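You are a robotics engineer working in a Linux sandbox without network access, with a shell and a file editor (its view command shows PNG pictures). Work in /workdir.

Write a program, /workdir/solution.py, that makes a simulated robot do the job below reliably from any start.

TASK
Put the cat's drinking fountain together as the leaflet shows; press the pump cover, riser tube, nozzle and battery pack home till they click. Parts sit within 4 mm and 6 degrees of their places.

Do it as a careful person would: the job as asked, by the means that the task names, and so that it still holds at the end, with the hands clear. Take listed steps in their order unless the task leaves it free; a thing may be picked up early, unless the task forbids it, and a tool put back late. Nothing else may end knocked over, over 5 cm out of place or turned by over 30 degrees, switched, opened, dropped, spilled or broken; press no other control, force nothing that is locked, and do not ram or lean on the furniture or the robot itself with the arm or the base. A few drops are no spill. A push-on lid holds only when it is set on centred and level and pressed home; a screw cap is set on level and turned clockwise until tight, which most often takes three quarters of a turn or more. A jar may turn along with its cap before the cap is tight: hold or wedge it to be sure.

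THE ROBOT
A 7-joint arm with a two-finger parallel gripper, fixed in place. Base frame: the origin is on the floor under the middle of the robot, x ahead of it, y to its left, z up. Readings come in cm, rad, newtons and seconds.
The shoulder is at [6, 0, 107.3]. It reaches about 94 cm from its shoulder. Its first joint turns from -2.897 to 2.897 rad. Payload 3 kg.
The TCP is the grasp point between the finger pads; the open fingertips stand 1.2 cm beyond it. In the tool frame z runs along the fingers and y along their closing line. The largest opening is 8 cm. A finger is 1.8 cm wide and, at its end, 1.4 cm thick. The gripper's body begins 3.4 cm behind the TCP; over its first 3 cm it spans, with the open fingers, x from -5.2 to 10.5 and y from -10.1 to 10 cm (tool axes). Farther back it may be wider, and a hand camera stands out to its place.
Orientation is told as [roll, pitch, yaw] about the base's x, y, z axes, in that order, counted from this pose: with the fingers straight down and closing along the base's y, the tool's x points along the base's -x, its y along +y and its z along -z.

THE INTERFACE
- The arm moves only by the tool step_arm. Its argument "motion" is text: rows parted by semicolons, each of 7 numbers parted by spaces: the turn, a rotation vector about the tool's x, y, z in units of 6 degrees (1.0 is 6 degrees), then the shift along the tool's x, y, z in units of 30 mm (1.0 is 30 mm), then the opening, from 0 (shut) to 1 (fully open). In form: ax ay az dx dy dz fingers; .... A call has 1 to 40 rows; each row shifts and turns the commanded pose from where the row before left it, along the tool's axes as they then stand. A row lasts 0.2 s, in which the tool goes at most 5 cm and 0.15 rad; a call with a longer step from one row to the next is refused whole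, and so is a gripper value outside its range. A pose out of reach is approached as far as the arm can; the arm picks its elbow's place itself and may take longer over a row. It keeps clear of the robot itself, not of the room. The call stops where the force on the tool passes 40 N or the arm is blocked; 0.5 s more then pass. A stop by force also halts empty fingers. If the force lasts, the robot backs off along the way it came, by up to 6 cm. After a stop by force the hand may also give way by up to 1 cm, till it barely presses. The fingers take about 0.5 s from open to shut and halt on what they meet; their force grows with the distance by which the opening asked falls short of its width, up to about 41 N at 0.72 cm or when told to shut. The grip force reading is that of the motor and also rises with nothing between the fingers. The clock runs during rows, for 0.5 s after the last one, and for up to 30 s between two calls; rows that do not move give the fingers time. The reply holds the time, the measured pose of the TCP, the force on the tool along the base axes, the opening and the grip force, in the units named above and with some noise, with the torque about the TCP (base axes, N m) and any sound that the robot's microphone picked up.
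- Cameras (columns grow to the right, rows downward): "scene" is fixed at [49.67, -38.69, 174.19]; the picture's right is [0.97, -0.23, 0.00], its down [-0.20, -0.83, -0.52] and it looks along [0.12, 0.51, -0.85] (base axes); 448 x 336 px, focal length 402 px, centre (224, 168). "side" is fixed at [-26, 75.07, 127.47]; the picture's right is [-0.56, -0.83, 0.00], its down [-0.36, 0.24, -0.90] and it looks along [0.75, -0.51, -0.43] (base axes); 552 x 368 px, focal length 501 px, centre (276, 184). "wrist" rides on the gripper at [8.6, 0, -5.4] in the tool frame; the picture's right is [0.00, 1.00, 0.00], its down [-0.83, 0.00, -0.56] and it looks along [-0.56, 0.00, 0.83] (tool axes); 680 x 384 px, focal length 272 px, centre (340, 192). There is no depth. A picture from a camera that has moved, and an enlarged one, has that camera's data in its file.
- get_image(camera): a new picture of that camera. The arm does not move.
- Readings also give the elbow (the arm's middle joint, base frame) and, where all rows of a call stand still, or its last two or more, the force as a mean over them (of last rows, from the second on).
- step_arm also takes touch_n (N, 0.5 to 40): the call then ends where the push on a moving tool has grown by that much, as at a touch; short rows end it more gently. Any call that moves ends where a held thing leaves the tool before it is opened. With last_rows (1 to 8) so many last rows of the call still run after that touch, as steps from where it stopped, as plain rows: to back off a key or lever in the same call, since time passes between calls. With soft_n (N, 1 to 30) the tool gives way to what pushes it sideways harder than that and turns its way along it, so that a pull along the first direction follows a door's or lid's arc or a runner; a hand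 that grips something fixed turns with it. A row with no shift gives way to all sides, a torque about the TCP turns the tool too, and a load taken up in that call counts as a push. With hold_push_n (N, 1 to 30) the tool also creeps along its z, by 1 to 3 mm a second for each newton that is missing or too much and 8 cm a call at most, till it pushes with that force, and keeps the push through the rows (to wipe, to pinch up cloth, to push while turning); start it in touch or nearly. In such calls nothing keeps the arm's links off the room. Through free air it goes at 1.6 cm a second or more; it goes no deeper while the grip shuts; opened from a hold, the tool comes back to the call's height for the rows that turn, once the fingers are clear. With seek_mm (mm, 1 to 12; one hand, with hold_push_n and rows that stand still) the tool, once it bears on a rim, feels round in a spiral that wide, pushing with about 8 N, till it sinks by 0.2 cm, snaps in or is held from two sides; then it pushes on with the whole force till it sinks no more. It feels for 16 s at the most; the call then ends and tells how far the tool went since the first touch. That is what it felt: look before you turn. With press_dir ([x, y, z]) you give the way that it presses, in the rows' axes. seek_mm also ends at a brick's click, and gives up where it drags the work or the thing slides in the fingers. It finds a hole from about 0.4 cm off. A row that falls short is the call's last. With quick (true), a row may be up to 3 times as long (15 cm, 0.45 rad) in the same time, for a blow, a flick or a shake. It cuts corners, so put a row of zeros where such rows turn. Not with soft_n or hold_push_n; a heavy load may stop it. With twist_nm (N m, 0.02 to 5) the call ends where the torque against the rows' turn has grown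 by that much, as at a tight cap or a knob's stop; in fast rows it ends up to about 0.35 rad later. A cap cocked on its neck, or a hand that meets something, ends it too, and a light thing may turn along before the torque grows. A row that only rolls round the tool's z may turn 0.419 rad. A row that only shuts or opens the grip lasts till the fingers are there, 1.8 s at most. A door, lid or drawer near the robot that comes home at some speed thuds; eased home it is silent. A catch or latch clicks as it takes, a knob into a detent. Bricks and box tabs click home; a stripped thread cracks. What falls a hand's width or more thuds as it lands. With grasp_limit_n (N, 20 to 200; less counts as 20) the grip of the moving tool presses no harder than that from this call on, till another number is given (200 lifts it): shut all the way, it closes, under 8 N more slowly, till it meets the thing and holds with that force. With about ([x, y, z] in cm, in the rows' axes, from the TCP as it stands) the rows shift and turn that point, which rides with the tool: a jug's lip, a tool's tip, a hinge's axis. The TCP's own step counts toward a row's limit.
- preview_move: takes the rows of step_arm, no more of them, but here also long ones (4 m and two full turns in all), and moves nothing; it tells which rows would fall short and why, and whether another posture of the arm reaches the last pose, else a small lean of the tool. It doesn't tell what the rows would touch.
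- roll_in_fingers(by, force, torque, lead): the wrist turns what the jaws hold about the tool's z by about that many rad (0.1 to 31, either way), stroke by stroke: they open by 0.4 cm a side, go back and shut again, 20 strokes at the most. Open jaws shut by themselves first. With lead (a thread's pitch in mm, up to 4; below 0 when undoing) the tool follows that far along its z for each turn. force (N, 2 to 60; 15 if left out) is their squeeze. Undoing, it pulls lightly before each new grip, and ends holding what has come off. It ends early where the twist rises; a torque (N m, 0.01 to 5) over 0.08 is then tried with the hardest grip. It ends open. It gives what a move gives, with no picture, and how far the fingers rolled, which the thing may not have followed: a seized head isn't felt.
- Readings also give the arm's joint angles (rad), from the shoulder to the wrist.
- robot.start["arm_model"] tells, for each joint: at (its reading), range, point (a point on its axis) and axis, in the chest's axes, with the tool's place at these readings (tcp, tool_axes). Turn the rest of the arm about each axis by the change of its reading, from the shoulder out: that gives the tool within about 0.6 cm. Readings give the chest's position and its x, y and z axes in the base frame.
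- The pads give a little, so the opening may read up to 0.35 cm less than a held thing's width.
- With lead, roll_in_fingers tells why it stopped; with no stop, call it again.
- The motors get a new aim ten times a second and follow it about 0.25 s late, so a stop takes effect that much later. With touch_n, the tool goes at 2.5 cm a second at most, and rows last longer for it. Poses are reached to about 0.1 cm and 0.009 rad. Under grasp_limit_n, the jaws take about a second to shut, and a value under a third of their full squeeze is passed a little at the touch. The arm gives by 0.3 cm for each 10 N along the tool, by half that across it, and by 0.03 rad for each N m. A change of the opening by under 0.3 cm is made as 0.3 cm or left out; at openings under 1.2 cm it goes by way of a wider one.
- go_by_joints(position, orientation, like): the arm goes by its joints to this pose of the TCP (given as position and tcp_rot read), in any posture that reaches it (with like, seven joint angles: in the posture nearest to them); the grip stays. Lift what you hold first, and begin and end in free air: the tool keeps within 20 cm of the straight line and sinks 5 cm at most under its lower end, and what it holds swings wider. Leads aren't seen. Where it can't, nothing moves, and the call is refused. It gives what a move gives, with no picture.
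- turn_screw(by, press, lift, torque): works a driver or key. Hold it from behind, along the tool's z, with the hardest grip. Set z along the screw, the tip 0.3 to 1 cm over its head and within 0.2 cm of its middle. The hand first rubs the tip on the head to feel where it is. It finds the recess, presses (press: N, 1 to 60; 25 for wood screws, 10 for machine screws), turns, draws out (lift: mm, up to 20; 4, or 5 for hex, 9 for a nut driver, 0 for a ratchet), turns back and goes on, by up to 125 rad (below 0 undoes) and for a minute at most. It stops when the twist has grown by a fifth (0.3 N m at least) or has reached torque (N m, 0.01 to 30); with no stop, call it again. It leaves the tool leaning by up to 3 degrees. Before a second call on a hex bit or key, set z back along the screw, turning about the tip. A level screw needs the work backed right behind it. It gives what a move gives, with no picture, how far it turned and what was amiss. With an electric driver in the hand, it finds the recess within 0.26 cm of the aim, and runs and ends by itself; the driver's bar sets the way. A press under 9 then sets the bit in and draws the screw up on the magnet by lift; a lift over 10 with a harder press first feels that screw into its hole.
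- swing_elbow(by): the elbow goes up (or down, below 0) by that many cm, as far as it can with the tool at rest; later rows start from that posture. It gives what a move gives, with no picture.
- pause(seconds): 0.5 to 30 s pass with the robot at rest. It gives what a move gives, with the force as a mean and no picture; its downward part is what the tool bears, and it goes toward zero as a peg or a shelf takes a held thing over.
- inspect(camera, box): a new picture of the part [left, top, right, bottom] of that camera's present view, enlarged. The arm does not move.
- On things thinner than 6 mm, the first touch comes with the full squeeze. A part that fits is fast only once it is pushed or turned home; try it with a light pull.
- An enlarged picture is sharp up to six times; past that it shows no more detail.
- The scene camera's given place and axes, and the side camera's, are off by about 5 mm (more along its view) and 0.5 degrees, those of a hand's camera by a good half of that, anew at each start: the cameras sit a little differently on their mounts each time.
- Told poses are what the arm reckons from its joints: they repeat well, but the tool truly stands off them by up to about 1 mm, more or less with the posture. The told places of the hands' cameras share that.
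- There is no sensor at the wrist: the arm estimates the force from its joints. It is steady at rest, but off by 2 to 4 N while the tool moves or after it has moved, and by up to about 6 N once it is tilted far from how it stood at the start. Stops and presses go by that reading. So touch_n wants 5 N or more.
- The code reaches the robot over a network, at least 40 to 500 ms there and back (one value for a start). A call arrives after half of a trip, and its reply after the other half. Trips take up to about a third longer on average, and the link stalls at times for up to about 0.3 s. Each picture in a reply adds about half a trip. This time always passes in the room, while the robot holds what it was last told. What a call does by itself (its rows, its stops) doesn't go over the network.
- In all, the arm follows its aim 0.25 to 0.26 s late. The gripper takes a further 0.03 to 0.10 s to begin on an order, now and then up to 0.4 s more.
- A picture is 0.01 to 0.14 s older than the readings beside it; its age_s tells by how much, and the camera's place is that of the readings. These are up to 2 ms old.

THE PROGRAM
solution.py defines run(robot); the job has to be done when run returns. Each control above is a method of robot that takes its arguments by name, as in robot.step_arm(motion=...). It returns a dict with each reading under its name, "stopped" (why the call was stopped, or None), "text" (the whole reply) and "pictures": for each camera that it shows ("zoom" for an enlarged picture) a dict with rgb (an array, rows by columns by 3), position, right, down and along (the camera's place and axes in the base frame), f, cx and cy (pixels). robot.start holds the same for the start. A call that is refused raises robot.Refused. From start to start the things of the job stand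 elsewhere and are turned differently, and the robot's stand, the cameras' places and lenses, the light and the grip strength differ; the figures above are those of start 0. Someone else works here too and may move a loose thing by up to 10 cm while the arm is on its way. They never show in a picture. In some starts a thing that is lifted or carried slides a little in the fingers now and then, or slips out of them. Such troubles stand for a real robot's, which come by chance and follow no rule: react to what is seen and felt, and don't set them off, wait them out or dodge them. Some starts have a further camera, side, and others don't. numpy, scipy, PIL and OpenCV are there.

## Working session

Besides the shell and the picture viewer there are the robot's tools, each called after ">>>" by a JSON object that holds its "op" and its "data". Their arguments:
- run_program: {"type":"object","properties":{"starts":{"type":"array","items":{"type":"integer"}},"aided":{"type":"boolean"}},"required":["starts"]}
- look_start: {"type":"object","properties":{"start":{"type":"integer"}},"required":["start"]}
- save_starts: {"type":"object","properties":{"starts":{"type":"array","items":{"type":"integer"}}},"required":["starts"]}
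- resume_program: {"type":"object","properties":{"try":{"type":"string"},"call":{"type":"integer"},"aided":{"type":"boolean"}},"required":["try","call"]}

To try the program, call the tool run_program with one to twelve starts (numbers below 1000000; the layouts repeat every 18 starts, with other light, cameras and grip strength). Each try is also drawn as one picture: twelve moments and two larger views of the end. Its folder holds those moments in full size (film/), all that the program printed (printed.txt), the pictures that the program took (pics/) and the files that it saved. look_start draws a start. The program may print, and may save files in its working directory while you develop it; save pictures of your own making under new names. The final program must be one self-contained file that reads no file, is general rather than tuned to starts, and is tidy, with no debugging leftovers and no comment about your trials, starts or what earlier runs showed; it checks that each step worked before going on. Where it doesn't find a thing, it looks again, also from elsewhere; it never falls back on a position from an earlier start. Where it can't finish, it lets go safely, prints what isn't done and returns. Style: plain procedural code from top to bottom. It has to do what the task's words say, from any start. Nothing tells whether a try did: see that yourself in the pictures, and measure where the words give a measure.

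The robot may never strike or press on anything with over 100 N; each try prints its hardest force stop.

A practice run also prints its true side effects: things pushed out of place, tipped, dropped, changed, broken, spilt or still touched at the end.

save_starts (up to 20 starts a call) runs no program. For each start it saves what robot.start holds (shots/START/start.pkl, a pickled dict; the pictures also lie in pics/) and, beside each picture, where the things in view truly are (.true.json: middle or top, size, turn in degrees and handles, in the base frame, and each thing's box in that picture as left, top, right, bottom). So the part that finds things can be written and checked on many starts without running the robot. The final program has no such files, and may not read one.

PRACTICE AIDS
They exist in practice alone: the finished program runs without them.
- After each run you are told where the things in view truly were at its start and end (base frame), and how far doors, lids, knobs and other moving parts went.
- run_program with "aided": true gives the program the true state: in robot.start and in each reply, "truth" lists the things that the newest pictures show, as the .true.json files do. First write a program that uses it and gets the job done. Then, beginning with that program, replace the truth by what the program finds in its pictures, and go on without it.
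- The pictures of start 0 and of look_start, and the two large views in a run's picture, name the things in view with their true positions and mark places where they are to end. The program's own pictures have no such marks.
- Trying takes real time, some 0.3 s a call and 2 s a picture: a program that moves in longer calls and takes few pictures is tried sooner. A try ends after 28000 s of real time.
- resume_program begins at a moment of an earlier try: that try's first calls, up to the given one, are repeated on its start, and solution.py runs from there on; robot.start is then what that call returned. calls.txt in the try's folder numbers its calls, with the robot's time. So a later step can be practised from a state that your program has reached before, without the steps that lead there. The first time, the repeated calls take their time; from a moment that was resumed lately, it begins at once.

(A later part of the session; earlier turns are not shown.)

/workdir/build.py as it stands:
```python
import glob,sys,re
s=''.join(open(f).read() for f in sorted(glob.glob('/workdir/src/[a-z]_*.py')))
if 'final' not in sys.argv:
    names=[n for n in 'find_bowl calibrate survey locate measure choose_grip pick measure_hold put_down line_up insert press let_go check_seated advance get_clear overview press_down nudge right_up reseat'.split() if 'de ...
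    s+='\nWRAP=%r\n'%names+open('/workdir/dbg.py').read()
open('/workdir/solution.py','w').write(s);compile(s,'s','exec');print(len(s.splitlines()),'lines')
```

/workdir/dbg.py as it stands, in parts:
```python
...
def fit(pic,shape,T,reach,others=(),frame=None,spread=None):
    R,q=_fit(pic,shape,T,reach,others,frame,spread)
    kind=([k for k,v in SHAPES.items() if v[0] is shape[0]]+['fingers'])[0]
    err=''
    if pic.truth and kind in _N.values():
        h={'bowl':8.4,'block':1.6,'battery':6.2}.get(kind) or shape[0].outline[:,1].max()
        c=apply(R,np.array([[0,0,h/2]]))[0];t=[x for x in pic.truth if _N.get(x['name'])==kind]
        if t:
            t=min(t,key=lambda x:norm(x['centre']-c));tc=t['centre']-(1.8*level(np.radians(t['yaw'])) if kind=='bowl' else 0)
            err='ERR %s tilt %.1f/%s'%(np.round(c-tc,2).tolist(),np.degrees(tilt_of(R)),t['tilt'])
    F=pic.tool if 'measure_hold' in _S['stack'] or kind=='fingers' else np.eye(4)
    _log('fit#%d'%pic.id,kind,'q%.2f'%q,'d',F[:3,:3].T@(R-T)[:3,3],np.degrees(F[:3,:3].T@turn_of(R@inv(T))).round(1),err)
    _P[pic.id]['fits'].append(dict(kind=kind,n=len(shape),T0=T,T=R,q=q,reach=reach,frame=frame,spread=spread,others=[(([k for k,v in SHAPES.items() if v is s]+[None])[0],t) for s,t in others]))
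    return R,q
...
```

```bash
cd /workdir; cat src/d_vision.py src/e_find.py src/f_plan.py
```

```text
# ---------------------------------------------------------------- measuring in pictures

def project(pic, points):
    local = (points - pic.pose[:3, 3]) @ pic.pose[:3, :3]
    return pic.centre + pic.f * local[..., :2] / np.maximum(local[..., 2:], 0.1)


def in_frame(pic, pixels, border=2):
    return ((pixels > border) & (pixels < np.array(pic.rgb.shape[1::-1]) - 1 - border)).all(-1)


def lookup(image, pixels):
    columns = np.clip(pixels[..., 0] + 0.5, 0, image.shape[1] - 1).astype(int)
    rows = np.clip(pixels[..., 1] + 0.5, 0, image.shape[0] - 1).astype(int)
    return rows, columns


def find_edges(pic):
    """Add the picture's edge points and, for 12 edge directions, the distance to the nearest one."""
    image = cv2.GaussianBlur(pic.rgb.astype(np.float32), (0, 0), 1.1)
    brightness = 8 * (cv2.GaussianBlur(image, (0, 0), 8) + 30)
    gx, gy = cv2.Sobel(image, -1, 1, 0) / brightness, cv2.Sobel(image, -1, 0, 1) / brightness
    strongest = (gx ** 2 + gy ** 2).argmax(2)[..., None]
    gx, gy = (np.take_along_axis(g, strongest, 2)[..., 0] for g in (gx, gy))
    size = np.hypot(gx, gy)
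    floor = 2e4 * max(0.005, 2.5 * np.median(size))
    rows, columns = np.nonzero(cv2.Canny(np.int16(gx * 2e4), np.int16(gy * 2e4), floor, 1.7 * floor, L2gradient=True))
    normals = np.stack([gx[rows, columns], gy[rows, columns]], -1) / size[rows, columns, None]
    points = np.stack([columns, rows], -1).astype(float)
    before, peak, after = (map_coordinates(size, (points + s * normals).T[::-1], order=1) for s in (-1, 0, 1))
    points += normals * np.clip((after - before) / np.maximum(4 * peak - 2 * before - 2 * after, 1e-9), -0.7, 0.7)[:, None]
    angles = np.arctan2(normals[:, 0], -normals[:, 1])
    pic.edges = cKDTree(np.c_[points, 5 * np.cos(2 * angles), 5 * np.sin(2 * angles)])
    pic.distance = np.zeros((12,) + size.shape, np.float32)
    for k in range(12):
        clear = np.ones(size.shape, np.uint8)
        alike = np.cos(2 * (angles - k * np.pi / 12)) > 0.8
        clear[rows[alike], columns[alike]] = 0
        pic.distance[k] = np.minimum(cv2.distanceTransform(clear, cv2.DIST_L2, 5), 200)


def fingers(width):
    """Boxes round the two fingers, as pairs of corners in the tool's frame."""
    steps = ((-0.03, 1.5, -0.7, 1.2), (0.25, 2.1, -1.6, -0.7), (0.6, 2.8, -3.6, -1.6))
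    return np.sort([((-1, side * (width / 2 + near), low), (1, side * (width / 2 + far), high))
                    for side in (-1, 1) for near, far, low, high in steps], axis=1)


def hidden(points, eye, things):
    """Which of these points the things, given as (shape, pose), hide from the eye."""
    covered = np.zeros(len(points), bool)
    for shape, T in things:
        start = apply(inv(T), points)
        ray = apply(inv(T), eye[None]) - start + 1e-9
        for piece in (piece for piece in shape if piece.low is not None):
            ends = (piece.low - start) / ray, (piece.high - start) / ray
            enter, leave = np.maximum(np.minimum(*ends).max(1), 0), np.minimum(np.maximum(*ends).min(1), 1)
            met = np.flatnonzero(enter < leave)
            if piece.section is None:
                covered[met] = True
                continue
            steps = np.linspace(enter[met], leave[met], 60, axis=1)[..., None]
            along = start[met, None] + steps * ray[met, None] - piece.at
            cells = np.stack([np.hypot(along[..., 0], along[..., 1]) * 50, along[..., 2] * 50 + 2], -1)
            covered[met] |= piece.section[lookup(piece.section, cells)].any(1)
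    return covered


def outline(eye, shape, T, others=()):
    """The edge and silhouette points of a shape that show from the eye, with their tangents."""
    points, tangents = [piece.points for piece in shape], [piece.tangents for piece in shape]
    for piece in shape:
        if len(piece.walls):
            local = apply(inv(T), eye[None])[0] - piece.at
            r, z, outward, upward = piece.walls.T
            cosine = (r + outward * (local[2] - z) / upward) / max(np.hypot(*local[:2]), 1e-6)
            for side in (-1, 1):
                out = level(heading(local) + side * np.arccos(np.clip(cosine, -1, 1)))
                points.append((r[:, None] * out + z[:, None] * UP + piece.at)[abs(cosine) < 0.95])
                tangents.append((outward[:, None] * out + upward[:, None] * UP)[abs(cosine) < 0.95])
    points, tangents = np.vstack(points), np.vstack(tangents)
    seen = ~hidden(apply(T, points), eye, [(shape, T), *others])
    return points[seen], tangents[seen]


def visible(pic, points, others):
    return in_frame(pic, project(pic, points)) & ~hidden(points, pic.pose[:3, 3], [pic.fingers, *others])


def shown(pic, shape, T, others=()):
    """The part of a shape's outline that lies in the picture, clear of the fingers."""
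    points, tangents = outline(pic.pose[:3, 3], shape, T, others)
    seen = visible(pic, apply(T, points), ())
    return points[seen], tangents[seen]


def draw(pic, points, tangents, poses):
    """Where these edge points fall in the picture for each pose, and the direction of the edge there."""
    pixels = project(pic, apply(poses, points))
    step = project(pic, apply(poses, points + 0.01 * tangents)) - pixels
    return pixels, np.arctan2(step[..., 1], step[..., 0])


def match(pic, points, tangents, poses, blur):
    """For each pose, the share of the edge points that lie within about blur pixels of a like edge."""
    pixels, angles = draw(pic, points, tangents, poses)
    distance = pic.distance[(np.round(angles * 12 / np.pi).astype(int) % 12, *lookup(pic.rgb, pixels))]
    return (in_frame(pic, pixels) / (1 + (distance / blur) ** 2)).mean(-1)


def search(score, reach, count=1500):
    """The values within about +-reach that score best: tried all over, then ever closer round the best."""
    random = np.random.default_rng(0)
    trials = random.uniform(-1, 1, (count, len(reach))) * reach
    trials[0] = 0
    for size in (0.25, 0.1, 0.04, 0.02):
        best = trials[np.argsort(-score(trials, size))[:30]]
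        trials = np.vstack([best, np.repeat(best, 30, 0) + random.normal(size=(900, len(reach))) * reach * size * 0.6])
    return best[0]


def fit(pic, shape, T, reach, others=(), frame=None, spread=None):
    """Move a shape from the pose T till its outline lies on the picture's edges.

    reach bounds the shift and turn along the frame's axes; spread is how far they are likely to go.
    Returns the pose and the share of the outline that was found, or 0 if too little of it shows.
    """
    frame = pose(T[:3, 3]) if frame is None else frame
    reach = np.array(reach, float)
    spread = np.maximum(reach if spread is None else spread, 1e-5)
    rest = inv(frame) @ T

    def poses(q):
        return frame @ pose(q[..., :3], q[..., 3:]) @ rest

    points, tangents = shown(pic, shape, T, others)
    if len(points) < 12:
        return T, 0.0
    few = np.random.default_rng(0).permutation(len(points))[:160]
    pixels = project(pic, apply(poses(np.vstack([np.zeros(6), np.diag(reach)])), points[few]))
    sweep = 0.6 * norm(norm(pixels - pixels[0], axis=-1).mean(1))
    q = search(lambda q, size: match(pic, points[few], tangents[few], poses(q), max(1.2, 0.4 * size * sweep)), reach)
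    points, tangents = shown(pic, shape, poses(q), others)
    if len(points) < 12:
        return T, 0.0
    for scale in (2.5, 2.0, 1.5, 1.2, 1.0, 1.0, 1.0):
        pixels, angles = draw(pic, points, tangents, poses(q + np.vstack([np.zeros(6), 1e-4 * np.eye(6)])))
        normals = np.stack([-np.sin(angles[0]), np.cos(angles[0])], -1)
        gap, index = pic.edges.query(np.c_[pixels[0], 5 * np.cos(2 * angles[0]), 5 * np.sin(2 * angles[0])])
        errors = ((pic.edges.data[index, :2] - pixels[0]) * normals).sum(1)
        found = (gap < 2 + 1.5 * scale) / (1 + (errors / scale) ** 2)
        weights = found ** 2 * 30 / len(points)
        slopes = ((pixels[1:] - pixels[0]) * normals).sum(2) / 1e-4
        q = q + np.linalg.solve(slopes * weights @ slopes.T + np.diag(spread ** -2.0),
                                slopes @ (weights * errors) - q / spread ** 2)
    return poses(q), found.mean()


# ---------------------------------------------------------------- finding things on the table

def on_plane(pic, pixels, z):
    rays = np.c_[(pixels - pic.centre) / pic.f, np.ones(len(pixels))] @ pic.pose[:3, :3].T
    return pic.pose[:3, 3] + rays * (z - pic.pose[2, 3]) / np.minimum(rays[:, 2:], -0.05)


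def corners(low, high):
    return np.where(np.indices((2, 2, 2)).reshape(3, -1).T, high, low)


def blank(pic, points):
    """Leave out of the search the part of the picture that these points enclose."""
    hull = cv2.convexHull(np.int32(np.clip(project(pic, points), -1e4, 1e4)))
    pic.clear &= cv2.fillConvexPoly(np.zeros(pic.clear.shape, np.uint8), hull, 1) == 0


def find_colours(pic):
    """Add a mask for each colour, judged against the table's own colour round about."""
    pic.clear = np.ones(pic.rgb.shape[:2], bool)
    for low, high in fingers(pic.width):
        blank(pic, apply(pic.tool, corners(low - 0.1, high + 0.1)))
    image = np.log(cv2.GaussianBlur(pic.rgb.astype(np.float32), (0, 0), 0.8) + 8)
    red, green, blue = cv2.split(cv2.GaussianBlur(image, (0, 0), 1.0))
    light = image.mean(2)
    contrast = cv2.GaussianBlur(np.hypot(*np.gradient(light)), (0, 0), 1.5)
    tone = np.dstack([red - green, blue - green, light, contrast])
    places = on_plane(pic, np.indices(light.shape)[::-1].reshape(2, -1).T, job.table).reshape(*light.shape, 3)
    near = norm(places - job.middle, axis=2)
    plain = pic.clear & (contrast < 0.02) & (abs(tone[..., :2]).max(2) < 0.2)
    tone[..., :3] -= np.median(tone[plain & (near <= np.quantile(near[plain], 0.4))], 0)[:3]
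    for _ in range(4):
        weight = np.float32(plain & (abs(tone[..., :2]).max(2) < 0.04) & (abs(tone[..., 2]) < 0.17))
        sums = cv2.GaussianBlur(np.dstack([tone[..., :3] * weight[..., None], weight])[::8, ::8], (0, 0), 7)
        tone[..., :3] -= cv2.resize(sums[..., :3] / (sums[..., 3:] + 0.02), light.shape[::-1])
    pic.masks = {colour: (cv2.inRange(tone, *np.array(ranges, float).T.copy()) > 0) & pic.clear & (near < 75)
                 for colour, ranges in COLOURS.items()}


def share(pic, mask, points):
    """The share of these points (along the last axis but one) that the mask covers in the picture."""
    pixels = project(pic, points)
    return (mask[lookup(mask, pixels)] & in_frame(pic, pixels)).mean(-1)


def spot(pic, kind):
    """The places where a thing of this kind seems to rest on the table, as (score, pose)."""
    colour, face, radius = LOOKS[kind]
    mask, rest = pic.masks[colour] & pic.clear, LYING.get(kind, np.eye(4))
    points, tangents = outline(60 * UP, SHAPES[kind][:1], rest)
    few = np.random.default_rng(0).permutation(len(points))[:64]
    step = 0.45 if radius > 7 else 0.25
    marks = on_plane(pic, np.argwhere(mask)[:, ::-1], job.table + face[0, 2])
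    marks = np.unique(np.round(marks[:, :2] / step) @ [1, 1j]) * step
    marks = np.c_[marks.real, marks.imag, np.full(len(marks), job.table + face[0, 2])]
    turns = {'riser': np.arange(0, 6.28, 0.1), 'battery': np.arange(0, 3.14, 0.1), 'block': np.arange(0, 1.57, 0.15)}
    scores, poses = [], []
    for turn in turns.get(kind, [0]):
        turned = pose(turn=turn * UP)
        places = marks - apply(turned, face)[0]
        for point in apply(turned, face)[[3, 5, 8]] if kind in turns else ():
            places = places[share(pic, mask, places[:, None] + point) > 0]
        coloured = share(pic, mask, places[:, None] + apply(turned, face))
        places, coloured = places[coloured > 0.55], coloured[coloured > 0.55]
        beside = apply(turned, patch(3, 1.9, 0)) if kind == 'riser' else ring(radius + 1.8, 0, 16)
        around = share(pic, pic.masks['table'], places[:, None] + beside)
        kept = around > (0.55 if kind in ('impeller', 'riser') else 0.1)
        poses.append(pose(places[kept]) @ turned @ rest)
        scores.append(match(pic, points[few], tangents[few], poses[-1], 1.6) * coloured[kept] * (0.7 + 0.3 * around[kept]))
    scores, poses, found = np.concatenate(scores), np.concatenate(poses), []
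    while len(scores) and scores.max() > 0.25 and len(found) < 6:
        best = poses[scores.argmax()]
        found.append((scores.max(), best))
        apart = norm((poses @ inv(rest))[:, :3, 3] - (best @ inv(rest))[:3, 3], axis=1) > 1.5 * radius
        scores, poses = scores[apart], poses[apart]
    return found


def leaflet_points(across, upward):
    return np.array([(x * LEAFLET.half, s * LEAFLET.run, s * LEAFLET.height) for x in across for s in upward])


def find_leaflet(pics, bowl):
    """The leaflet's pose: behind the bowl, where its print covers the table and bare table borders it."""
    frame = pose(bowl, (heading(bowl - job.shoulder) - np.pi / 2) * UP)
    inside = leaflet_points(np.linspace(-0.98, 0.98, 15), (0.015, 0.05, 0.15, 0.3))
    outside = np.vstack([leaflet_points(np.linspace(-1, 1, 21), (0,)) - (0, 0.6, 0),
                         leaflet_points(np.linspace(-1, 1, 11), (0,)) - (0, 2.5, 0),
                         leaflet_points((-1.2, -1.1, -1.03, 1.03, 1.1, 1.2), (0.01, 0.08, 0.16, 0.25))])
    maps = [cv2.GaussianBlur(pic.clear * (1 - 2 * np.float32(pic.masks['grey'])), (0, 0), 1.5) for pic in pics]

    def poses(q):
        return frame @ pose(0 * q, q[..., 2:] * UP) @ pose(q * (1, 1, 0) + (0, 21, 0))

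    def score(q, size):
        total = 0
        for pic, printed in zip(pics, maps):
            for sign, points in ((1, inside), (-1, outside)):
                pixels = project(pic, apply(poses(q), points))
                total = total + sign * (printed[lookup(printed, pixels)] * in_frame(pic, pixels)).mean(-1)
        return total

    return poses(search(score, np.array([22, 12, 1.3]), 12000))


# ---------------------------------------------------------------- keeping clear of things

CELL, SPAN = 0.25, 120.0
# Boxes round the gripper's body, the box behind it, the camera, its bracket and the wrist.
HAND_BOXES = (((-2, -10.2, -10), (2, 10.2, -3.4)), ((-5.2, -1.4, -8.4), (-2, 1.4, -4.9)),
              ((7.9, -1.4, -8.5), (10.9, 1.4, -6.4)), ((8.5, -1.4, -6.4), (9.9, 1.4, -5.3)),
              ((2, -0.5, -10), (8, 0.5, -7.5)), ((-4.5, -4.5, -16), (4.5, 4.5, -11)), ((-6, -6, -27), (6, 6, -17)))


def box_points(boxes, gap):
    points = []
    for low, high in boxes:
        grid = np.stack(np.meshgrid(*[np.linspace(a, b, int((b - a) / gap) + 2) for a, b in zip(low, high)]), -1)
        points.append(grid[((grid == low) | (grid == high)).any(-1)])
    return np.vstack(points)


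HAND = np.vstack([box_points(HAND_BOXES[:-2], 1.1), box_points(HAND_BOXES[-2:], 2.5)])


def cells(points):
    return (points[..., :2] - job.shoulder[:2] + SPAN) / CELL


def relief(*without):
    """Maps of the height of all that stands on the table, widened by a tight and by an ample margin."""
    top = np.zeros((int(2 * SPAN / CELL),) * 2, np.float32)

    def fill(points, height, hole=None):
        area = cv2.fillConvexPoly(np.zeros(top.shape, np.uint8), cv2.convexHull(np.int32(cells(points) + 0.5)), 1)
        if hole is not None:
            cv2.fillConvexPoly(area, np.int32(cells(hole) + 0.5), 0)
        np.maximum(top, height, out=top, where=area > 0)

    for thing in job.things:
        if thing.pose is None or any(thing is other for other in without):
            continue
        for piece in SHAPES[thing.kind]:
            if piece.outline is None or tilt_of(thing.pose) > 0.3:
                points = apply(thing.pose, piece.points)
                fill(points, points[:, 2].max())
                continue
            for (outer, z0), (inner, z1) in zip(piece.outline, np.roll(piece.outline, -1, 0)):
                if inner < outer:
                    rims = [apply(thing.pose, ring(r, max(z0, z1), 48) + piece.at) for r in (outer, inner - 0.1)]
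                    fill(rims[0], rims[0][:, 2].max(), rims[1] if inner > 2 else None)
    if job.leaflet is not None:
        for share_up in np.linspace(0, 1, 25)[:-1]:
            low, high = (-LEAFLET.half, share_up * LEAFLET.run, 0), (LEAFLET.half, LEAFLET.depth, 0)
            fill(apply(job.leaflet, corners(low, high)), job.table + (share_up + 0.04) * LEAFLET.height)
    return [cv2.dilate(top, cv2.getStructuringElement(cv2.MORPH_ELLIPSE, (size, size))) for size in (5, 13)]


def headroom(heights, poses, points):
    """How far each point, carried to each pose, stands above the height map."""
    placed = apply(poses, points)
    return placed[..., 2] - heights[lookup(heights, cells(placed))]


def strain(poses):
    """A cost for hand poses near the end of the arm's reach or the wrist's roll; infinite beyond them."""
    along = poses[:, :3, 2]
    out = poses[:, :3, 3] - 21.0 * along - job.shoulder
    across = out - (out * along).sum(1, keepdims=True) * along
    stretch = norm(out - 8.8 * across / norm(across, axis=1, keepdims=True), axis=1)
    roll = np.array([hand_values(T)[6] for T in poses])
    cost = 0.3 * np.maximum(stretch - 67, 0) + 0.1 * np.maximum(30 - stretch, 0) + 0.1 * abs(roll)
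    cost += 3 * np.maximum(abs(roll - 0.785) - 2.6, 0)
    return np.where((stretch < 71.3) & (abs(roll - 0.785) < 2.95), cost, np.inf)


def risk(maps, poses, opening=None):
    """A cost for hand poses that come near something; infinite where they would touch it."""
    points = HAND if opening is None else np.vstack([HAND, box_points(fingers(opening), 0.6)])
    cost = strain(poses)
    live = np.flatnonzero(np.isfinite(cost))
    heights = apply(poses[live], HAND)[..., 2].min(1) - job.table
    touching = (headroom(maps[0], poses[live], points).min(1) < 0.1) | (heights < 0.5)
    near = (headroom(maps[1], poses[live], points) < 0.8).sum(1)
    cost[live] += np.where(touching, np.inf, 0.25 * np.sqrt(near) + np.maximum(1.5 - heights, 0))
    return cost


def way_to(goal):
    """The corners of a way to a pose: up, across above everything, and down."""
    load = apply(job.hold, SHAPES[job.held.kind][0].points[::4]) if job.held else np.zeros((0, 3))
    points = np.vstack([HAND, box_points(fingers(job.opening), 1.0), load])
    heights = np.maximum(relief(job.held)[1], job.table)
    across = np.array([job.aim, *between(job.aim, goal, 1.5, 0.1)])
    z = (across[:, 2, 3] - headroom(heights, across, points).min(1)).max() + 2.0
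    z = max(z, min(job.aim[2, 3], goal[2, 3]))
    return [shifted(T, max(z - T[2, 3], 0) * UP) for T in (job.aim, goal)] + [goal]


def reachable(*poses):
    """Whether the arm can follow the way to the first of these poses, and on through the others."""
    way = [job.aim, *way_to(poses[0]), *poses[1:]]
    rows = [T for a, b in zip(way, way[1:]) for T in between(a, b, 15, 0.3)]
    return 'fall short' not in job.robot.preview_move(motion=motion(job.aim, rows))['text']


def travel(goal):
    for corner in way_to(goal):
        if abs(corner - job.aim).max() > 0.05:
            move(corner)


def cheapest(poses, costs, lift=0.0):
    """The index of the cheapest hand pose that the arm reaches from above, or None."""
    for index in np.argsort(costs, kind='stable')[:12]:
        if np.isfinite(costs[index]) and reachable(shifted(poses[index], lift * UP), poses[index]):
            return index
    return None
```

```bash
cd /workdir; cat src/g_look.py src/h_job.py
```

```text
# ---------------------------------------------------------------- looking

def camera_of(raw):
    axes = Rotation.from_matrix(np.array([raw['right'], raw['down'], raw['along']]).T)
    return pose(raw['position'], axes.as_rotvec())


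def picture(points=None):
    """A wrist picture, enlarged round these points if any are given."""
    if points is None:
        raw = job.robot.get_image(camera='wrist')['pictures']['wrist']
    else:
        lens = job.robot.start['pictures']['wrist']
        size = np.array(lens['rgb'].shape[1::-1])
        whole = SimpleNamespace(pose=job.tool @ inv(job.offset) @ job.mount @ job.mount_error,
                                f=lens['f'], centre=np.array([lens['cx'], lens['cy']]))
        pixels = np.clip(project(whole, points), 0, size)
        half = size * np.clip((np.ptp(pixels, axis=0) / size).max() * 0.5, 0.1, 0.5)
        middle = np.clip((pixels.min(0) + pixels.max(0)) / 2, half, size - half)
        box = [int(v) for v in np.r_[middle - half, middle + half]]
        raw = job.robot.inspect(camera='wrist', box=box)['pictures']['zoom']
    tool = camera_of(raw) @ inv(job.mount) @ job.offset
    boxes = [SimpleNamespace(low=low, high=high, section=None) for low, high in fingers(job.width)]
    pic = SimpleNamespace(rgb=raw['rgb'], pose=camera_of(raw) @ job.mount_error, f=raw['f'], tool=tool, width=job.width,
                          centre=np.array([raw['cx'], raw['cy']]) - 0.5, fingers=(boxes, tool))
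    find_edges(pic)
    return pic


def around(kind, T, margin):
    """Points that enclose a thing with a margin, to frame a picture of it."""
    points = apply(T, SHAPES[kind][0].points[::3])
    return np.vstack([points + margin * side for side in ring(1, 0, 4)])


def look_at(point, distance, lean=-0.45, rolls=(0.0, 0.8, -0.8)):
    """Aim the wrist camera at a point from as near as can be to the given lean and roll of the hand."""
    poses, costs = [], []
    for roll in rolls:
        for other in lean + np.arange(-3, 7) * 0.14:
            T = hand_at((0, 0, 0), bearing(point) + roll, other)
            poses.append(shifted(T, point - apply(T @ job.mount, distance * UP[None])[0]))
            costs.append(3 * abs(other - lean) + 0.5 * abs(roll - rolls[0]))
    poses = np.array(poses)
    costs += risk(relief(), shifted(poses, -2 * UP), 8) + 0.2 * np.maximum(32 - norm(poses[:, :2, 3] - job.shoulder[:2], axis=1), 0)
    best = cheapest(poses, costs)
    if best is None:
        raise RuntimeError('there is no way to look there')
    travel(poses[best])


def named(kind):
    return next(thing for thing in job.things if thing.kind == kind)


def middle_of(thing):
    points = apply(thing.pose, SHAPES[thing.kind][0].points)
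    return (points.min(0) + points.max(0)) / 2


def others_than(*things):
    return [(SHAPES[other.kind], other.pose) for other in job.things
            if other.pose is not None and not any(other is thing for thing in (*things, job.held))]


def overview(point, distance=42):
    look_at(point, distance)
    pic = picture()
    find_colours(pic)
    return pic


def sightings(pics, kind):
    """Where the pictures show a thing of this kind, the surest place first."""
    rest = inv(LYING.get(kind, np.eye(4)))
    seen = sorted((found for pic in pics for found in spot(pic, kind)), key=lambda found: -found[0])
    places = []
    while seen:
        same = [norm((T @ rest - seen[0][1] @ rest)[:3, 3]) < 1.5 for _, T in seen]
        scores = [score for (score, _), alike in zip(seen, same) if alike] + [0]
        if scores[0] > 0.42:
            places.append((scores[0] + 0.25 * scores[1], seen[0][1]))
        seen = [found for found, alike in zip(seen, same) if not alike]
    return [T for _, T in sorted(places, key=lambda place: -place[0])]


def blank_fountain(pic):
    bowl = named('bowl').pose
    blank(pic, apply(bowl, np.vstack([ring(8.7, 0, 24), ring(8.8, 8.4, 24)])))
    if named('holder').pose is not None:
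        blank(pic, apply(named('holder').pose, corners((-2, -3, 0), (2, 3, 3.9))))
    if job.leaflet is not None:
        blank(pic, apply(job.leaflet, leaflet_points((-1.03, 1.03), (-0.01, 1))))


def take_stock(pics):
    """Note where the pictures show the loose things, and mark those that they show as seen."""
    for pic in pics:
        blank_fountain(pic)
    for thing in job.things:
        thing.seen = False
    for kind in list(LOOKS)[1:]:
        loose = [thing for thing in job.things if thing.kind == kind and not thing.fitted]
        places = [SimpleNamespace(kind=kind, pose=T) for T in sightings(pics, kind)] if loose else []
        for other in (thing for thing in job.things if thing.seen):
            reach = LOOKS[other.kind][2] + 0.5 * min(LOOKS[kind][2], 2)
            places = [place for place in places if norm((middle_of(place) - middle_of(other))[:2]) > reach]
        for limit in (2.5, 14, np.inf):
            for thing in (thing for thing in loose if not thing.seen):
                old = None if thing.pose is None else middle_of(thing)
                in_view = old is not None and any(share(pic, pic.clear, old + ring(2, 0)) > 0.9 for pic in pics)
                if (limit == 14 and not in_view) or (limit == np.inf) != (old is None):
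                    continue
                near = [place for place in places if old is None or norm(middle_of(place) - old) < limit]
                if near:
                    thing.pose, thing.seen = near[0].pose, True
                    places = [place for place in places if place is not near[0]]


def find_bowl():
    """Find the bowl, beginning where the scene camera looks, and the leaflet behind it."""
    scene = camera_of(job.robot.start['pictures']['scene'])
    job.middle = scene[:3, 3] + scene[:3, 2] * (job.table - scene[2, 3]) / scene[2, 2]
    for turn, radius in ((0, 55), (0, 65), (0, 42), (0.35, 50), (-0.35, 50)):
        places = sightings([overview(job.shoulder * (1, 1, 0) + radius * level(bearing(job.middle) + turn) + job.table * UP)], 'bowl')
        if places:
            break
    else:
        raise RuntimeError('the bowl is not to be seen')
    named('bowl').pose = places[0]
    job.middle = places[0][:3, 3]
    pics = [overview(job.middle + 5 * level(bearing(job.middle)) + side * level(bearing(job.middle) + np.pi / 2))
            for side in (-14, 14)]
    for pic in pics:
        blank_fountain(pic)
    job.leaflet = find_leaflet(pics, job.middle)
    job.views += pics


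def calibrate():
    """Look at the bowl from four sides to learn how the camera truly sits, then at the open fingers."""
    bowl = named('bowl')
    pics, terms, sums = [], [np.diag(1 / np.array([9, 9, 0.1, 0.4, 0.4, 0.4, 0.005, 0.005, 0.005]))], [np.zeros(9)]
    for roll, lean, distance in ((-1.5, -0.1, 23), (0, -0.5, 28), (0, -0.05, 20), (1.55, -0.1, 23), (3.1, -0.15, 22)):
        look_at(bowl.pose[:3, 3] + 5 * UP, distance, lean, (roll,))
        pics.append(picture(around('bowl', bowl.pose, 3)))
        T, quality = fit(pics[-1], SHAPES['bowl'], bowl.pose, (1.5, 1.5, 1.5, 0.02, 0.02, 0), frame=shifted(bowl.pose, 7 * UP))
        for height in (1, 8.4) if quality > 0.45 else ():
            seen, axes = apply(T, height * UP[None])[0], pics[-1].pose[:3, :3]
            terms.append(np.c_[np.eye(3), -axes, np.cross(np.eye(3), seen - pics[-1].pose[:3, 3]) @ axes] / 0.05)
            sums.append((seen - height * UP - bowl.pose[:3, 3]) / 0.05)
    if len(terms) < 7:
        raise RuntimeError('the bowl could not be measured')
    answer = np.linalg.lstsq(np.vstack(terms), np.concatenate(sums), rcond=None)[0]
    job.table += answer[2]
    bowl.pose = shifted(bowl.pose, answer[:3])
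    job.mount_error = pose(answer[3:6], answer[6:])
    for pic in pics + job.views:
        pic.pose = pic.pose @ job.mount_error
    find_holder(pics)
    pic = picture(apply(job.tool, corners((-1.3, -6, -1), (1.3, 6, 1.5))))
    pic.fingers = ((), pic.tool)
    T, quality = fit(pic, FINGER_EDGES, pic.tool, (0.25, 0.25, 0.25, 0, 0, 0), frame=pic.tool)
    if quality > 0.5:
        job.offset = inv(pic.tool) @ T
        job.aim, job.tool = job.aim @ job.offset, job.tool @ job.offset


def find_holder(pics):
    """Turn the bowl's pose till the battery holder on its side is where the pictures show it."""
    bowl, turns = named('bowl'), np.arange(0, 2 * np.pi, 0.015)
    scores = np.zeros(len(turns))
    for part in np.array_split(np.arange(len(turns)), 30):
        poses = pose(np.tile(bowl.pose[:3, 3], (len(part), 1)), turns[part, None] * UP) @ HOLDER
        for pic in pics:
            points, tangents = shown(pic, SHAPES['holder'], poses[len(part) // 2], [(SHAPES['bowl'], bowl.pose)])
            if len(points):
                scores[part] += len(points) * (match(pic, points, tangents, poses, 2.0) - 0.2)
    bowl.pose = pose(bowl.pose[:3, 3], turns[scores.argmax()] * UP)
    named('holder').pose = bowl.pose @ HOLDER


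def survey():
    """Look the table over in front of the leaflet; for what is still missing, look again from nearer by."""
    wide = [(x, -24, 42) for x in (-36, -12, 12, 36)]
    close = [(x, y, 30) for x, y in ((38, -36), (13, -36), (-13, -36), (-38, -36), (-38, -10), (-13, -10), (13, -10), (38, -10))]
    pics = []
    for views in (wide, close):
        for x, y, distance in views:
            try:
                pics.append(overview(apply(job.leaflet, np.array([[x, y, 0]]))[0], distance))
            except RuntimeError as trouble:
                print('A view was left out:', trouble)
        take_stock(pics)
        if all(thing.pose is not None for thing in job.things if thing.kind in STEPS):
            break
    job.views += pics


def turn_basket(pic, T, others):
    """The basket's pose, turned so that its pockets lie where the picture shows them."""
    points, tangents = outline(pic.pose[:3, 3], SHAPES['basket'][1:], T, others)
    poses = T @ pose(np.zeros((140, 3)), np.arange(-70, 70)[:, None] * 0.015 * UP)
    return poses[match(pic, points, tangents, poses, 3.0).argmax()]


def patch_end(pic, T):
    """+1 if the battery's black patch shows at its top, -1 if at its foot, 0 if neither end shows well."""
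    for sign, z in ((1, 6.2), (-1, 0)):
        face = apply(T, patch(0.35, 0.9, z))
        toward = pic.pose[:3, 3] - face[0]
        if sign * toward @ T[:3, 2] > 0.25 * norm(toward) and visible(pic, face, others_than(named('battery'))).mean() > 0.7:
            red, green, _ = np.median(pic.rgb[lookup(pic.rgb, project(pic, face))], 0) + 3.0
            return sign if green < 1.35 * red else -sign
    return 0


def measure(thing, reach):
    """Measure a thing that rests where it is thought to be, within reach cm. Returns whether it is there."""
    kind, others = thing.kind, others_than(thing)
    pic = picture(around(kind, thing.pose, reach))
    turning = 0.2 if kind in ('battery', 'basket') or tilt_of(thing.pose) > 1 else 0
    guesses, pivot = [thing.pose], pose(middle_of(thing))
    about_turn = pivot @ pose(turn=np.pi * UP) @ inv(pivot)
    if kind == 'riser' and turning:
        guesses.append(about_turn @ thing.pose)
    if kind == 'basket':
        guesses = [turn_basket(pic, fit(pic, SHAPES[kind][:1], thing.pose, (reach, reach, 0, 0, 0, 0), others)[0], ())]
    T, quality = max((fit(pic, SHAPES[kind], T, (reach, reach, 0, 0, 0, turning), others, pivot) for T in guesses),
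                     key=lambda result: result[1])
    if quality < 0.45:
        return False
    thing.pose = T
    if kind == 'battery' and patch_end(pic, T) < 0:
        thing.pose = T @ pose((0, 0, 6.2), (np.pi, 0, 0))
    return True


def locate(thing):
    """Find a loose part where it was last seen, near there, or else anywhere on the table."""
    for _ in range(2):
        if thing.pose is None:
            survey()
        if thing.pose is None:
            break
        for _ in range(2):
            before = middle_of(thing)
            pic = overview(before, 32 if LOOKS[thing.kind][2] > 7 else 28)
            if tilt_of(thing.pose) > 1 or thing.kind not in LYING:
                take_stock([pic])
            if norm(middle_of(thing) - before) < 4:
                break
        if measure(thing, 1.2):
            return
        thing.pose = None
    raise RuntimeError('it is not to be found')


# ---------------------------------------------------------------- picking up and putting down

def grip_at(tip, yaw, lean, place=(0, 0)):
    """The hand with its pads centred over a place and the lowest corner of its fingertips at a height."""
    T = hand_at((*place, tip + 0.9 * np.cos(lean) + 0.75 * abs(np.sin(lean))), yaw, lean)
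    return T @ pose((0, 0, -0.3))


def grips_for(thing, onward):
    """Ways to hold a part as (hand pose in its frame, opening, width, cost).

    Those that lead onward let a standing part be fitted and a lying one be stood up; the others only move it.
    """
    kind = thing.kind
    if tilt_of(thing.pose) > 1:
        frame, width, tip = inv(LYING[kind]), *{'riser': (1.4, 0.12), 'battery': (4.0, 0.2)}[kind]
        if onward:
            return [(frame @ grip_at(tip, np.pi, lean, (2.2, 0)), width + 1.8, width, abs(lean - 0.26)) for lean in (0.26, 0.15)]
        sides = [(0, width, 1.05)] if kind == 'riser' else [(0, width, 0.3), (np.pi / 2, 6.2, 0.1)]
        return [(frame @ grip_at(tip + 0.1, side + flip + skew, lean, (along, 0)),
                 (across + 1.8 * abs(np.sin(skew))) / np.cos(skew) + 1.6, across, 3 * abs(skew) + 2 * abs(lean) + 0.3 * abs(along))
                for side, across, most in sides for flip in (0, np.pi) for skew in np.arange(-7, 8) * 0.15 if abs(skew) <= most
                for lean in (0, -0.25, 0.25, -0.5, -0.7) for along in ((0, -1.5, 1.5) if side == 0 else (0,))]
    tip, width = GRIPS[kind][0 if onward else 1]
    yaws = (0, np.pi) if kind == 'battery' else np.arange(24) * np.pi / 12
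    leans = (0, 0.15, -0.15, 0.3, -0.3, 0.45, -0.45, -0.6, -0.75)
    if onward:
        leans = leans[:7] if kind in ('basket', 'filter', 'dish', 'flower') else leans[:5] if kind == 'battery' else (0,)
    return [(grip_at(tip, yaw, lean), width + 1.5, width, 4 * abs(lean)) for yaw in yaws for lean in leans]


def seat_of(thing):
    """The pose in which a part belongs, on the part that takes it as that was last measured."""
    mate, height, entry = STEPS[thing.kind]
    T = named(mate).pose
    if thing.kind == 'filter':
        place = apply(T, POCKETS)[sum(other.fitted for other in job.things if other.kind == 'filter')]
    else:
        place = apply(T, (job.table + height + entry - T[2, 3]) * UP[None])[0]
    return pose((*place[:2], job.table + height), heading(named('holder').pose[:3, 0]) * UP)


def seatings(thing, grip, maps):
    """The turns in which a part so held may go onto its seat: the hand's poses, the turns and their costs."""
    count = {'basket': 3, 'battery': 2}.get(thing.kind, 24)
    turns = pose(np.zeros((count, 3)), np.arange(count)[:, None] * 2 * np.pi / count * UP)
    seat = seat_of(thing)
    hands = seat @ turns @ grip
    short = np.maximum(0.15 - headroom(maps[0], hands, HAND).min(1), 0)
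    costs = risk(maps, shifted(hands, short[:, None] * UP)) + np.where(short < 1.1, short, np.inf)
    costs += strain(shifted(hands, (STEPS[thing.kind][2] + 3) * UP))
    if thing.kind == 'filter':
        askew = abs(hands[:, :3, 1] @ level(heading(seat[:3, 3] - named('basket').pose[:3, 3])))
        costs += np.where(askew < 0.3, 2 * askew, np.inf)
    return hands, turns, costs


def choose_grip(thing, onward):
    """The best grip on a part that keeps the hand clear of everything, or None."""
    grips, maps = grips_for(thing, onward), relief(thing)
    hands = thing.pose @ np.array([grip[0] for grip in grips])
    openings = np.minimum([grip[1] for grip in grips], 8)
    costs = np.array([grip[3] for grip in grips], float)
    for opening in set(openings):
        costs[openings == opening] += risk(maps, hands[openings == opening], opening)
    if onward and tilt_of(thing.pose) < 1:
        order = np.argsort(costs)
        costs[order[30:]] = np.inf
        for index in order[:30][np.isfinite(costs[order[:30]])]:
            costs[index] += seatings(thing, grips[index][0], maps)[2].min()
    best = cheapest(hands, costs, 5)
    return None if best is None else grips[best][:3]


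def pick(thing, grip, opening, width):
    """Look at a part once more from just above it, take it and lift it."""
    before = thing.pose
    job.opening = min(opening, 8)
    travel(shifted(before @ grip, 5 * UP))
    if not measure(thing, 0.8):
        raise RuntimeError('it is no longer where it was')
    if (thing.pose[:3, 2] @ before[:3, 2]) < 0.9:
        return False
    goal = thing.pose @ grip
    move(shifted(goal, 3 * UP))
    if lower(goal, 0.5, 7) > 0.25 and lower(goal, 0.2, 7) > 0.25:
        raise RuntimeError('the hand met something on its way down')
    set_fingers(5.4 if thing.kind == 'sleeve' else 0)
    if abs(job.width - (width - 0.15)) > 0.5 + 0.6 * (opening > width + 2):
        raise RuntimeError('the fingers missed it')
    job.held, job.hold, thing.width = thing, inv(job.tool) @ thing.pose, width
    job.hold[1, 3] -= apply(job.hold, SHAPES[thing.kind][0].points)[:, 1].mean()
    if tilt_of(thing.pose) > 1:
        skew = np.arcsin(np.clip(job.hold[1, 2], -1, 1)) if width < 6 else 0
        job.hold = pose(turn=-np.sign(job.hold[0, 2]) * skew * UP) @ job.hold
        job.hold[1, 3] -= apply(job.hold, SHAPES[thing.kind][0].points)[:, 1].mean()
    rise(2.5, 1.0)
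    return True


def measure_hold(more=np.zeros((0, 3))):
    """Measure how the part now sits in the fingers. Returns the picture, which also shows the further points."""
    kind = job.held.kind
    pic = picture(np.vstack([around(kind, job.tool @ job.hold, 0.7), more]))
    turning = 0.05 if kind == 'basket' else 0
    T, quality = fit(pic, SHAPES[kind], pic.tool @ job.hold, (0.5, 0.1, 0.7, 0.02, 0.2, turning), (), pic.tool @ pose((0, 0, 0.6)),
                     (0.2, 0.05, 0.2, 0.01, 0.06, turning))
    if quality < 0.35:
        raise RuntimeError('it is not in the fingers as it should be')
    job.hold = inv(pic.tool) @ T
    return pic


def let_go():
    """Open the fingers a little, then lift the hand straight off the part."""
    thing, job.held = job.held, None
    thing.pose = job.tool @ job.hold
    set_fingers(job.width + 1.3)
    rise(2.5, 1.0)
    rise(4)


def bare(points):
    """Whether each point has been seen to be bare table."""
    return np.any([share(pic, pic.masks['table'], points[..., None, :]) > 0 for pic in job.views], 0)


def put_down(rest):
    """Set the held part on a free spot of the table, standing or lying as rest says."""
    thing = job.held
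    maps, radius = relief(thing), LOOKS[thing.kind][2]
    spots = np.array([job.shoulder * (1, 1, 0) + r * level(bearing(job.middle) + a) + job.table * UP
                      for r in np.arange(34, 68, 3.0) for a in np.arange(-1.5, 1.5, 3.5 / r)])
    rings = spots[:, None] + np.vstack([ring(r, 0, 16) for r in np.arange(0.5, radius + 3, 1.0)])
    free = (maps[1][lookup(maps[1], cells(rings))].max(1) == 0) & (bare(rings[:, -16:]).mean(1) > 0.9)
    spots = spots[free & (norm(spots - named('bowl').pose[:3, 3], axis=1) > 20)]
    spots = spots[np.argsort(norm(spots - job.tool[:3, 3], axis=1))]
    places = np.array([pose(spot, (bearing(spot) + turn) * UP) @ rest for spot in spots[::1 + len(spots) // 40]
                       for turn in np.arange(12) * np.pi / 6 + heading((job.tool @ job.hold @ inv(rest))[:3, 0]) * 0]).reshape(-1, 4, 4)
    if not len(places):
        raise RuntimeError('there is no free spot on the table')
    hands = places @ inv(job.hold)
    onward = grips_for(SimpleNamespace(kind=thing.kind, pose=rest), True)[0]
    costs = risk(maps, hands, thing.width + 1.5) + risk(maps, places @ onward[0], onward[1])
    costs += 0.02 * norm(places[:, :3, 3] - job.tool[:3, 3], axis=1)
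    facing = (hands[:, :2, 2] * level(heading((hands[:, :3, 3] - job.shoulder).T))[:, :2]).sum(1)
    costs += np.where(hands[:, 2, 2] > -0.6, 2 * (1 + facing), 0)
    best = cheapest(hands, costs, 4)
    if best is None:
        raise RuntimeError('no free spot on the table can be reached')
    travel(shifted(hands[best], 3 * UP))
    measure_hold()
    goal = places[best] @ inv(job.hold)
    move(shifted(goal, 1.0 * UP))
    lower(shifted(goal, -0.25 * UP), 0.15)
    let_go()
    thing.pose = places[best]


# ---------------------------------------------------------------- fitting the parts

def line_up(thing, turn, height, aside):
    """Hold the part over its seat, measuring both in one picture, till they are in line."""
    mate = named(STEPS[thing.kind][0])
    for _ in range(3):
        entry = apply(seat_of(thing), ring(2.6, STEPS[thing.kind][2]))
        pic = measure_hold(entry)
        others = others_than(mate) + [(SHAPES[thing.kind], pic.tool @ job.hold)]
        turning = 0.05 if mate.kind in ('basket', 'holder') else 0
        if thing.kind not in ('basket', 'dish'):
            T, quality = fit(pic, SHAPES[mate.kind], mate.pose, (0.4, 0.4, 0, 0, 0, turning), others, spread=(0.1, 0.1, 0, 0, 0, turning))
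            if quality > 0.4:
                mate.pose = T
        goal = shifted(seat_of(thing) @ turn @ inv(job.hold), aside)
        off = (goal @ job.hold - pic.tool @ job.hold)[:2, 3]
        there = norm(off) < 0.12 and norm(turn_of(inv(goal) @ pic.tool)) < 0.02
        move(shifted(goal, height * UP), 1.0)
        if there:
            break
    return goal


def insert(thing):
    """Carry the held part to its seat, lower it in, press it home if it clicks, and let it go."""
    maps = relief(thing)
    hands, turns, costs = seatings(thing, inv(job.hold), maps)
    entry = STEPS[thing.kind][2]
    best = cheapest(hands, costs, entry + 2)
    if best is None:
        raise RuntimeError('its seat cannot be reached with this grip')
    travel(shifted(hands[best], (entry + 1.5) * UP))
    job.clicked = False
    for aside in np.vstack([np.zeros((2, 3)), ring(0.15, 0, 6)[[0, 3, 1, 4, 2, 5]]]):
        seated = line_up(thing, turns[best], entry + 0.8, aside)
        floor = 0.12 - headroom(maps[0], seated, HAND).min()
        lower(shifted(seated, max(floor, -0.25) * UP), 0.2)
        gap = job.tool[2, 3] - seated[2, 3]
        if gap < max(floor, 0) + 0.25 or (thing.kind in CLICKS and gap < min(entry - 0.15, 0.9)):
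            break
        rise(entry + 0.8 - gap, 1.0)
    else:
        raise RuntimeError('it would not go in')
    if thing.kind in CLICKS:
        press()
        rise(0.4, 0.2)
    let_go()
    thing.pose = seat_of(thing) @ turns[best]


def check_seated(thing):
    """Look whether a part sits on its seat, and note where it is."""
    set_fingers(8)
    seat = seat_of(thing)
    pic = picture(around(thing.kind, thing.pose, 1.5))
    turning = 0.1 if thing.kind in ('basket', 'battery') else 0
    T, quality = fit(pic, SHAPES[thing.kind], thing.pose, (0.4, 0.4, 0.6, 0.1, 0.1, turning), others_than(thing),
                     spread=(0.2, 0.2, 0.2, 0.03, 0.03, turning))
    miss = T[:3, 3] - seat[:3, 3]
    good = quality > 0.35 and norm(miss[:2]) < 0.35 and abs(miss[2]) < 0.35 and tilt_of(T) < 0.09
    if good:
        level_pose = pose((*T[:2, 3], seat[2, 3]), heading(T[:3, 0]) * UP)
        thing.pose = fit(pic, SHAPES[thing.kind], level_pose, (0.2, 0.2, 0, 0, 0, turning), others_than(thing))[0]
    else:
        thing.pose = T
    return good


def advance(thing):
    """Bring a part one stage nearer to its seat: move it, stand it up or fit it."""
    locate(thing)
    lying = tilt_of(thing.pose) > 1
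    grip = choose_grip(thing, True)
    onward = grip is not None
    if not onward:
        grip = choose_grip(thing, False)
    if grip is None:
        raise RuntimeError('the hand cannot get at it')
    if not pick(thing, *grip):
        return
    if lying or not onward:
        rise(4)
        measure_hold()
        put_down(LYING[thing.kind] if lying and not onward else np.eye(4))
        return
    insert(thing)
    if not check_seated(thing) or (thing.kind in CLICKS and not job.clicked):
        raise RuntimeError('it does not sit home')
    thing.fitted = True


def get_clear():
    """After a mishap: lift the hand, and put down what it still holds."""
    thing = job.held
    if thing and (job.width < 0.5 * thing.width or job.opening > 0):
        job.held = None
    if not job.held:
        set_fingers(min(job.width + 1, 8))
    rise(5, 1.5)
    if job.held:
        put_down(LYING[thing.kind] if tilt_of(job.tool @ job.hold) > 0.8 and thing.kind in LYING else np.eye(4))


def fit_part(thing):
    for _ in range(9):
        try:
            job.opening = job.opening if job.held else 8
            advance(thing)
        except (RuntimeError, job.robot.Refused) as trouble:
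            print('The %s: %s.' % (thing.kind, trouble))
            try:
                get_clear()
            except (RuntimeError, job.robot.Refused) as trouble:
                print('While getting clear: %s.' % trouble)
        if thing.fitted:
            return True
    return False


def begin(robot):
    job.robot, job.offset, job.mount_error, job.clicked = robot, np.eye(4), np.eye(4), False
    note(robot.start)
    job.aim, job.opening, job.held, job.hold = job.tool, 8, None, None
    job.mount = inv(job.tool) @ camera_of(robot.start['pictures']['wrist'])
    job.shoulder = np.add(robot.start['chest position'], robot.start['arm_model']['point'][0])
    job.table, job.leaflet, job.views = 74.0, None, []
    kinds = ['bowl', 'holder', 'block'] + [kind for kind in STEPS for _ in range(3 if kind == 'filter' else 1)]
    job.things = [SimpleNamespace(kind=kind, pose=None, fitted=kind in ('bowl', 'holder'), seen=False) for kind in kinds]


def run(robot):
    begin(robot)
    parts = [thing for thing in job.things if thing.kind in STEPS]
    try:
        find_bowl()
        calibrate()
        survey()
        for thing in parts:
            if not fit_part(thing):
                break
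        rise(8)
    except (RuntimeError, robot.Refused) as trouble:
        print('Stopped: %s.' % trouble)
    left = [thing.kind for thing in parts if not thing.fitted]
    print('Not fitted: %s.' % ', '.join(left) if left else 'The fountain is put together.')
```

```bash
cd /workdir; sed -i "s/t=min(t,key=lambda x:norm(x\['centre'\]-c));tc=t\['centre'\]-/t=min(t,key=lambda x:norm(x['centre']-c));tc=np.array(t['centre'])-/" dbg.py; python3 build.py
```

```text
1318 lines
```

>>> {"op": "run_program", "data": {"starts": [2], "aided": true}}

```text
start 2: the program ran to its end; ended at 177 s after 172 calls; force stops 0; side effects: none; picture: runs/014_start2/film.png
truly, at the start (base frame, cm): cat fountain bowl middle [49.9, -24.4, 78.2], turned -90.0 degrees; fountain pump middle [47.3, 7.9, 75.3], turned -15.0 degrees; impeller middle [47.4, -0.9, 75.3], turned 99.0 degrees; foam sleeve middle [35.0, -10.6, 75.7], turned -13.0 degrees; filter basket middle [59.4, -2.1, 75.7], turned 90.0 degrees; carbon filter middle [34.0, -48.7, 74.8], turned 32.0 degrees; carbon filter middle [62.8, -44.9, 74.8], turned 43.0 degrees; carbon filter middle [33.0, -60.4, 74.8], turned -59.0 degrees; steel drinking dish middle [49.0, -51.1, 75.1], turned 179.0 degrees; flower spout middle [32.3, -37.3, 74.8], turned -167.0 degrees; pump cover middle [53.5, 14.8, 75.6], turned -23.0 degrees; riser tube middle [44.0, -7.5, 74.9], turned 125.0 degrees; nozzle middle [32.9, -26.6, 74.8], turned -174.0 degrees; battery pack middle [64.1, -61.0, 75.0], turned 157.0 degrees; small drying block middle [37.8, 0.5, 74.8], turned -90.0 degrees
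truly, at the end (base frame, cm): cat fountain bowl middle [49.9, -24.4, 78.2], turned -90.0 degrees; fountain pump middle [49.9, -22.6, 76.3], turned -63.0 degrees; impeller middle [47.4, -0.9, 75.3], turned 99.0 degrees; foam sleeve middle [35.0, -10.6, 75.7], turned -13.0 degrees; filter basket middle [59.4, -2.1, 75.7], turned 90.0 degrees; carbon filter middle [34.0, -48.7, 74.8], turned 32.0 degrees; carbon filter middle [62.8, -44.9, 74.8], turned 43.0 degrees; carbon filter middle [33.0, -60.4, 74.8], turned -59.0 degrees; steel drinking dish middle [49.0, -51.1, 75.1], turned 179.0 degrees; flower spout middle [32.3, -37.3, 74.8], turned -167.0 degrees; pump cover middle [53.5, 14.8, 75.6], turned -23.0 degrees; riser tube middle [44.0, -7.5, 74.9], turned 125.0 degrees; nozzle middle [32.9, -26.6, 74.8], turned -174.0 degrees; battery pack middle [64.1, -61.0, 75.0], turned 157.0 degrees; small drying block middle [37.8, 0.5, 74.8], turned -90.0 degrees
The pump: it slipped out of the fingers.
The impeller: it is no longer where it was.
The impeller: it is no longer where it was.
The impeller: it is no longer where it was.
The impeller: it is no longer where it was.
The impeller: it is no longer where it was.
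The impeller: it is no longer where it was.
The impeller: it is no longer where it was.
The impeller: it is no longer where it was.
The impeller: it is no longer where it was.
Not fitted: impeller, cover, sleeve, riser, basket, filter, filter, filter, dish, flower, nozzle, battery.
calls 172 pics 52 cpu 27 t 176.7
```

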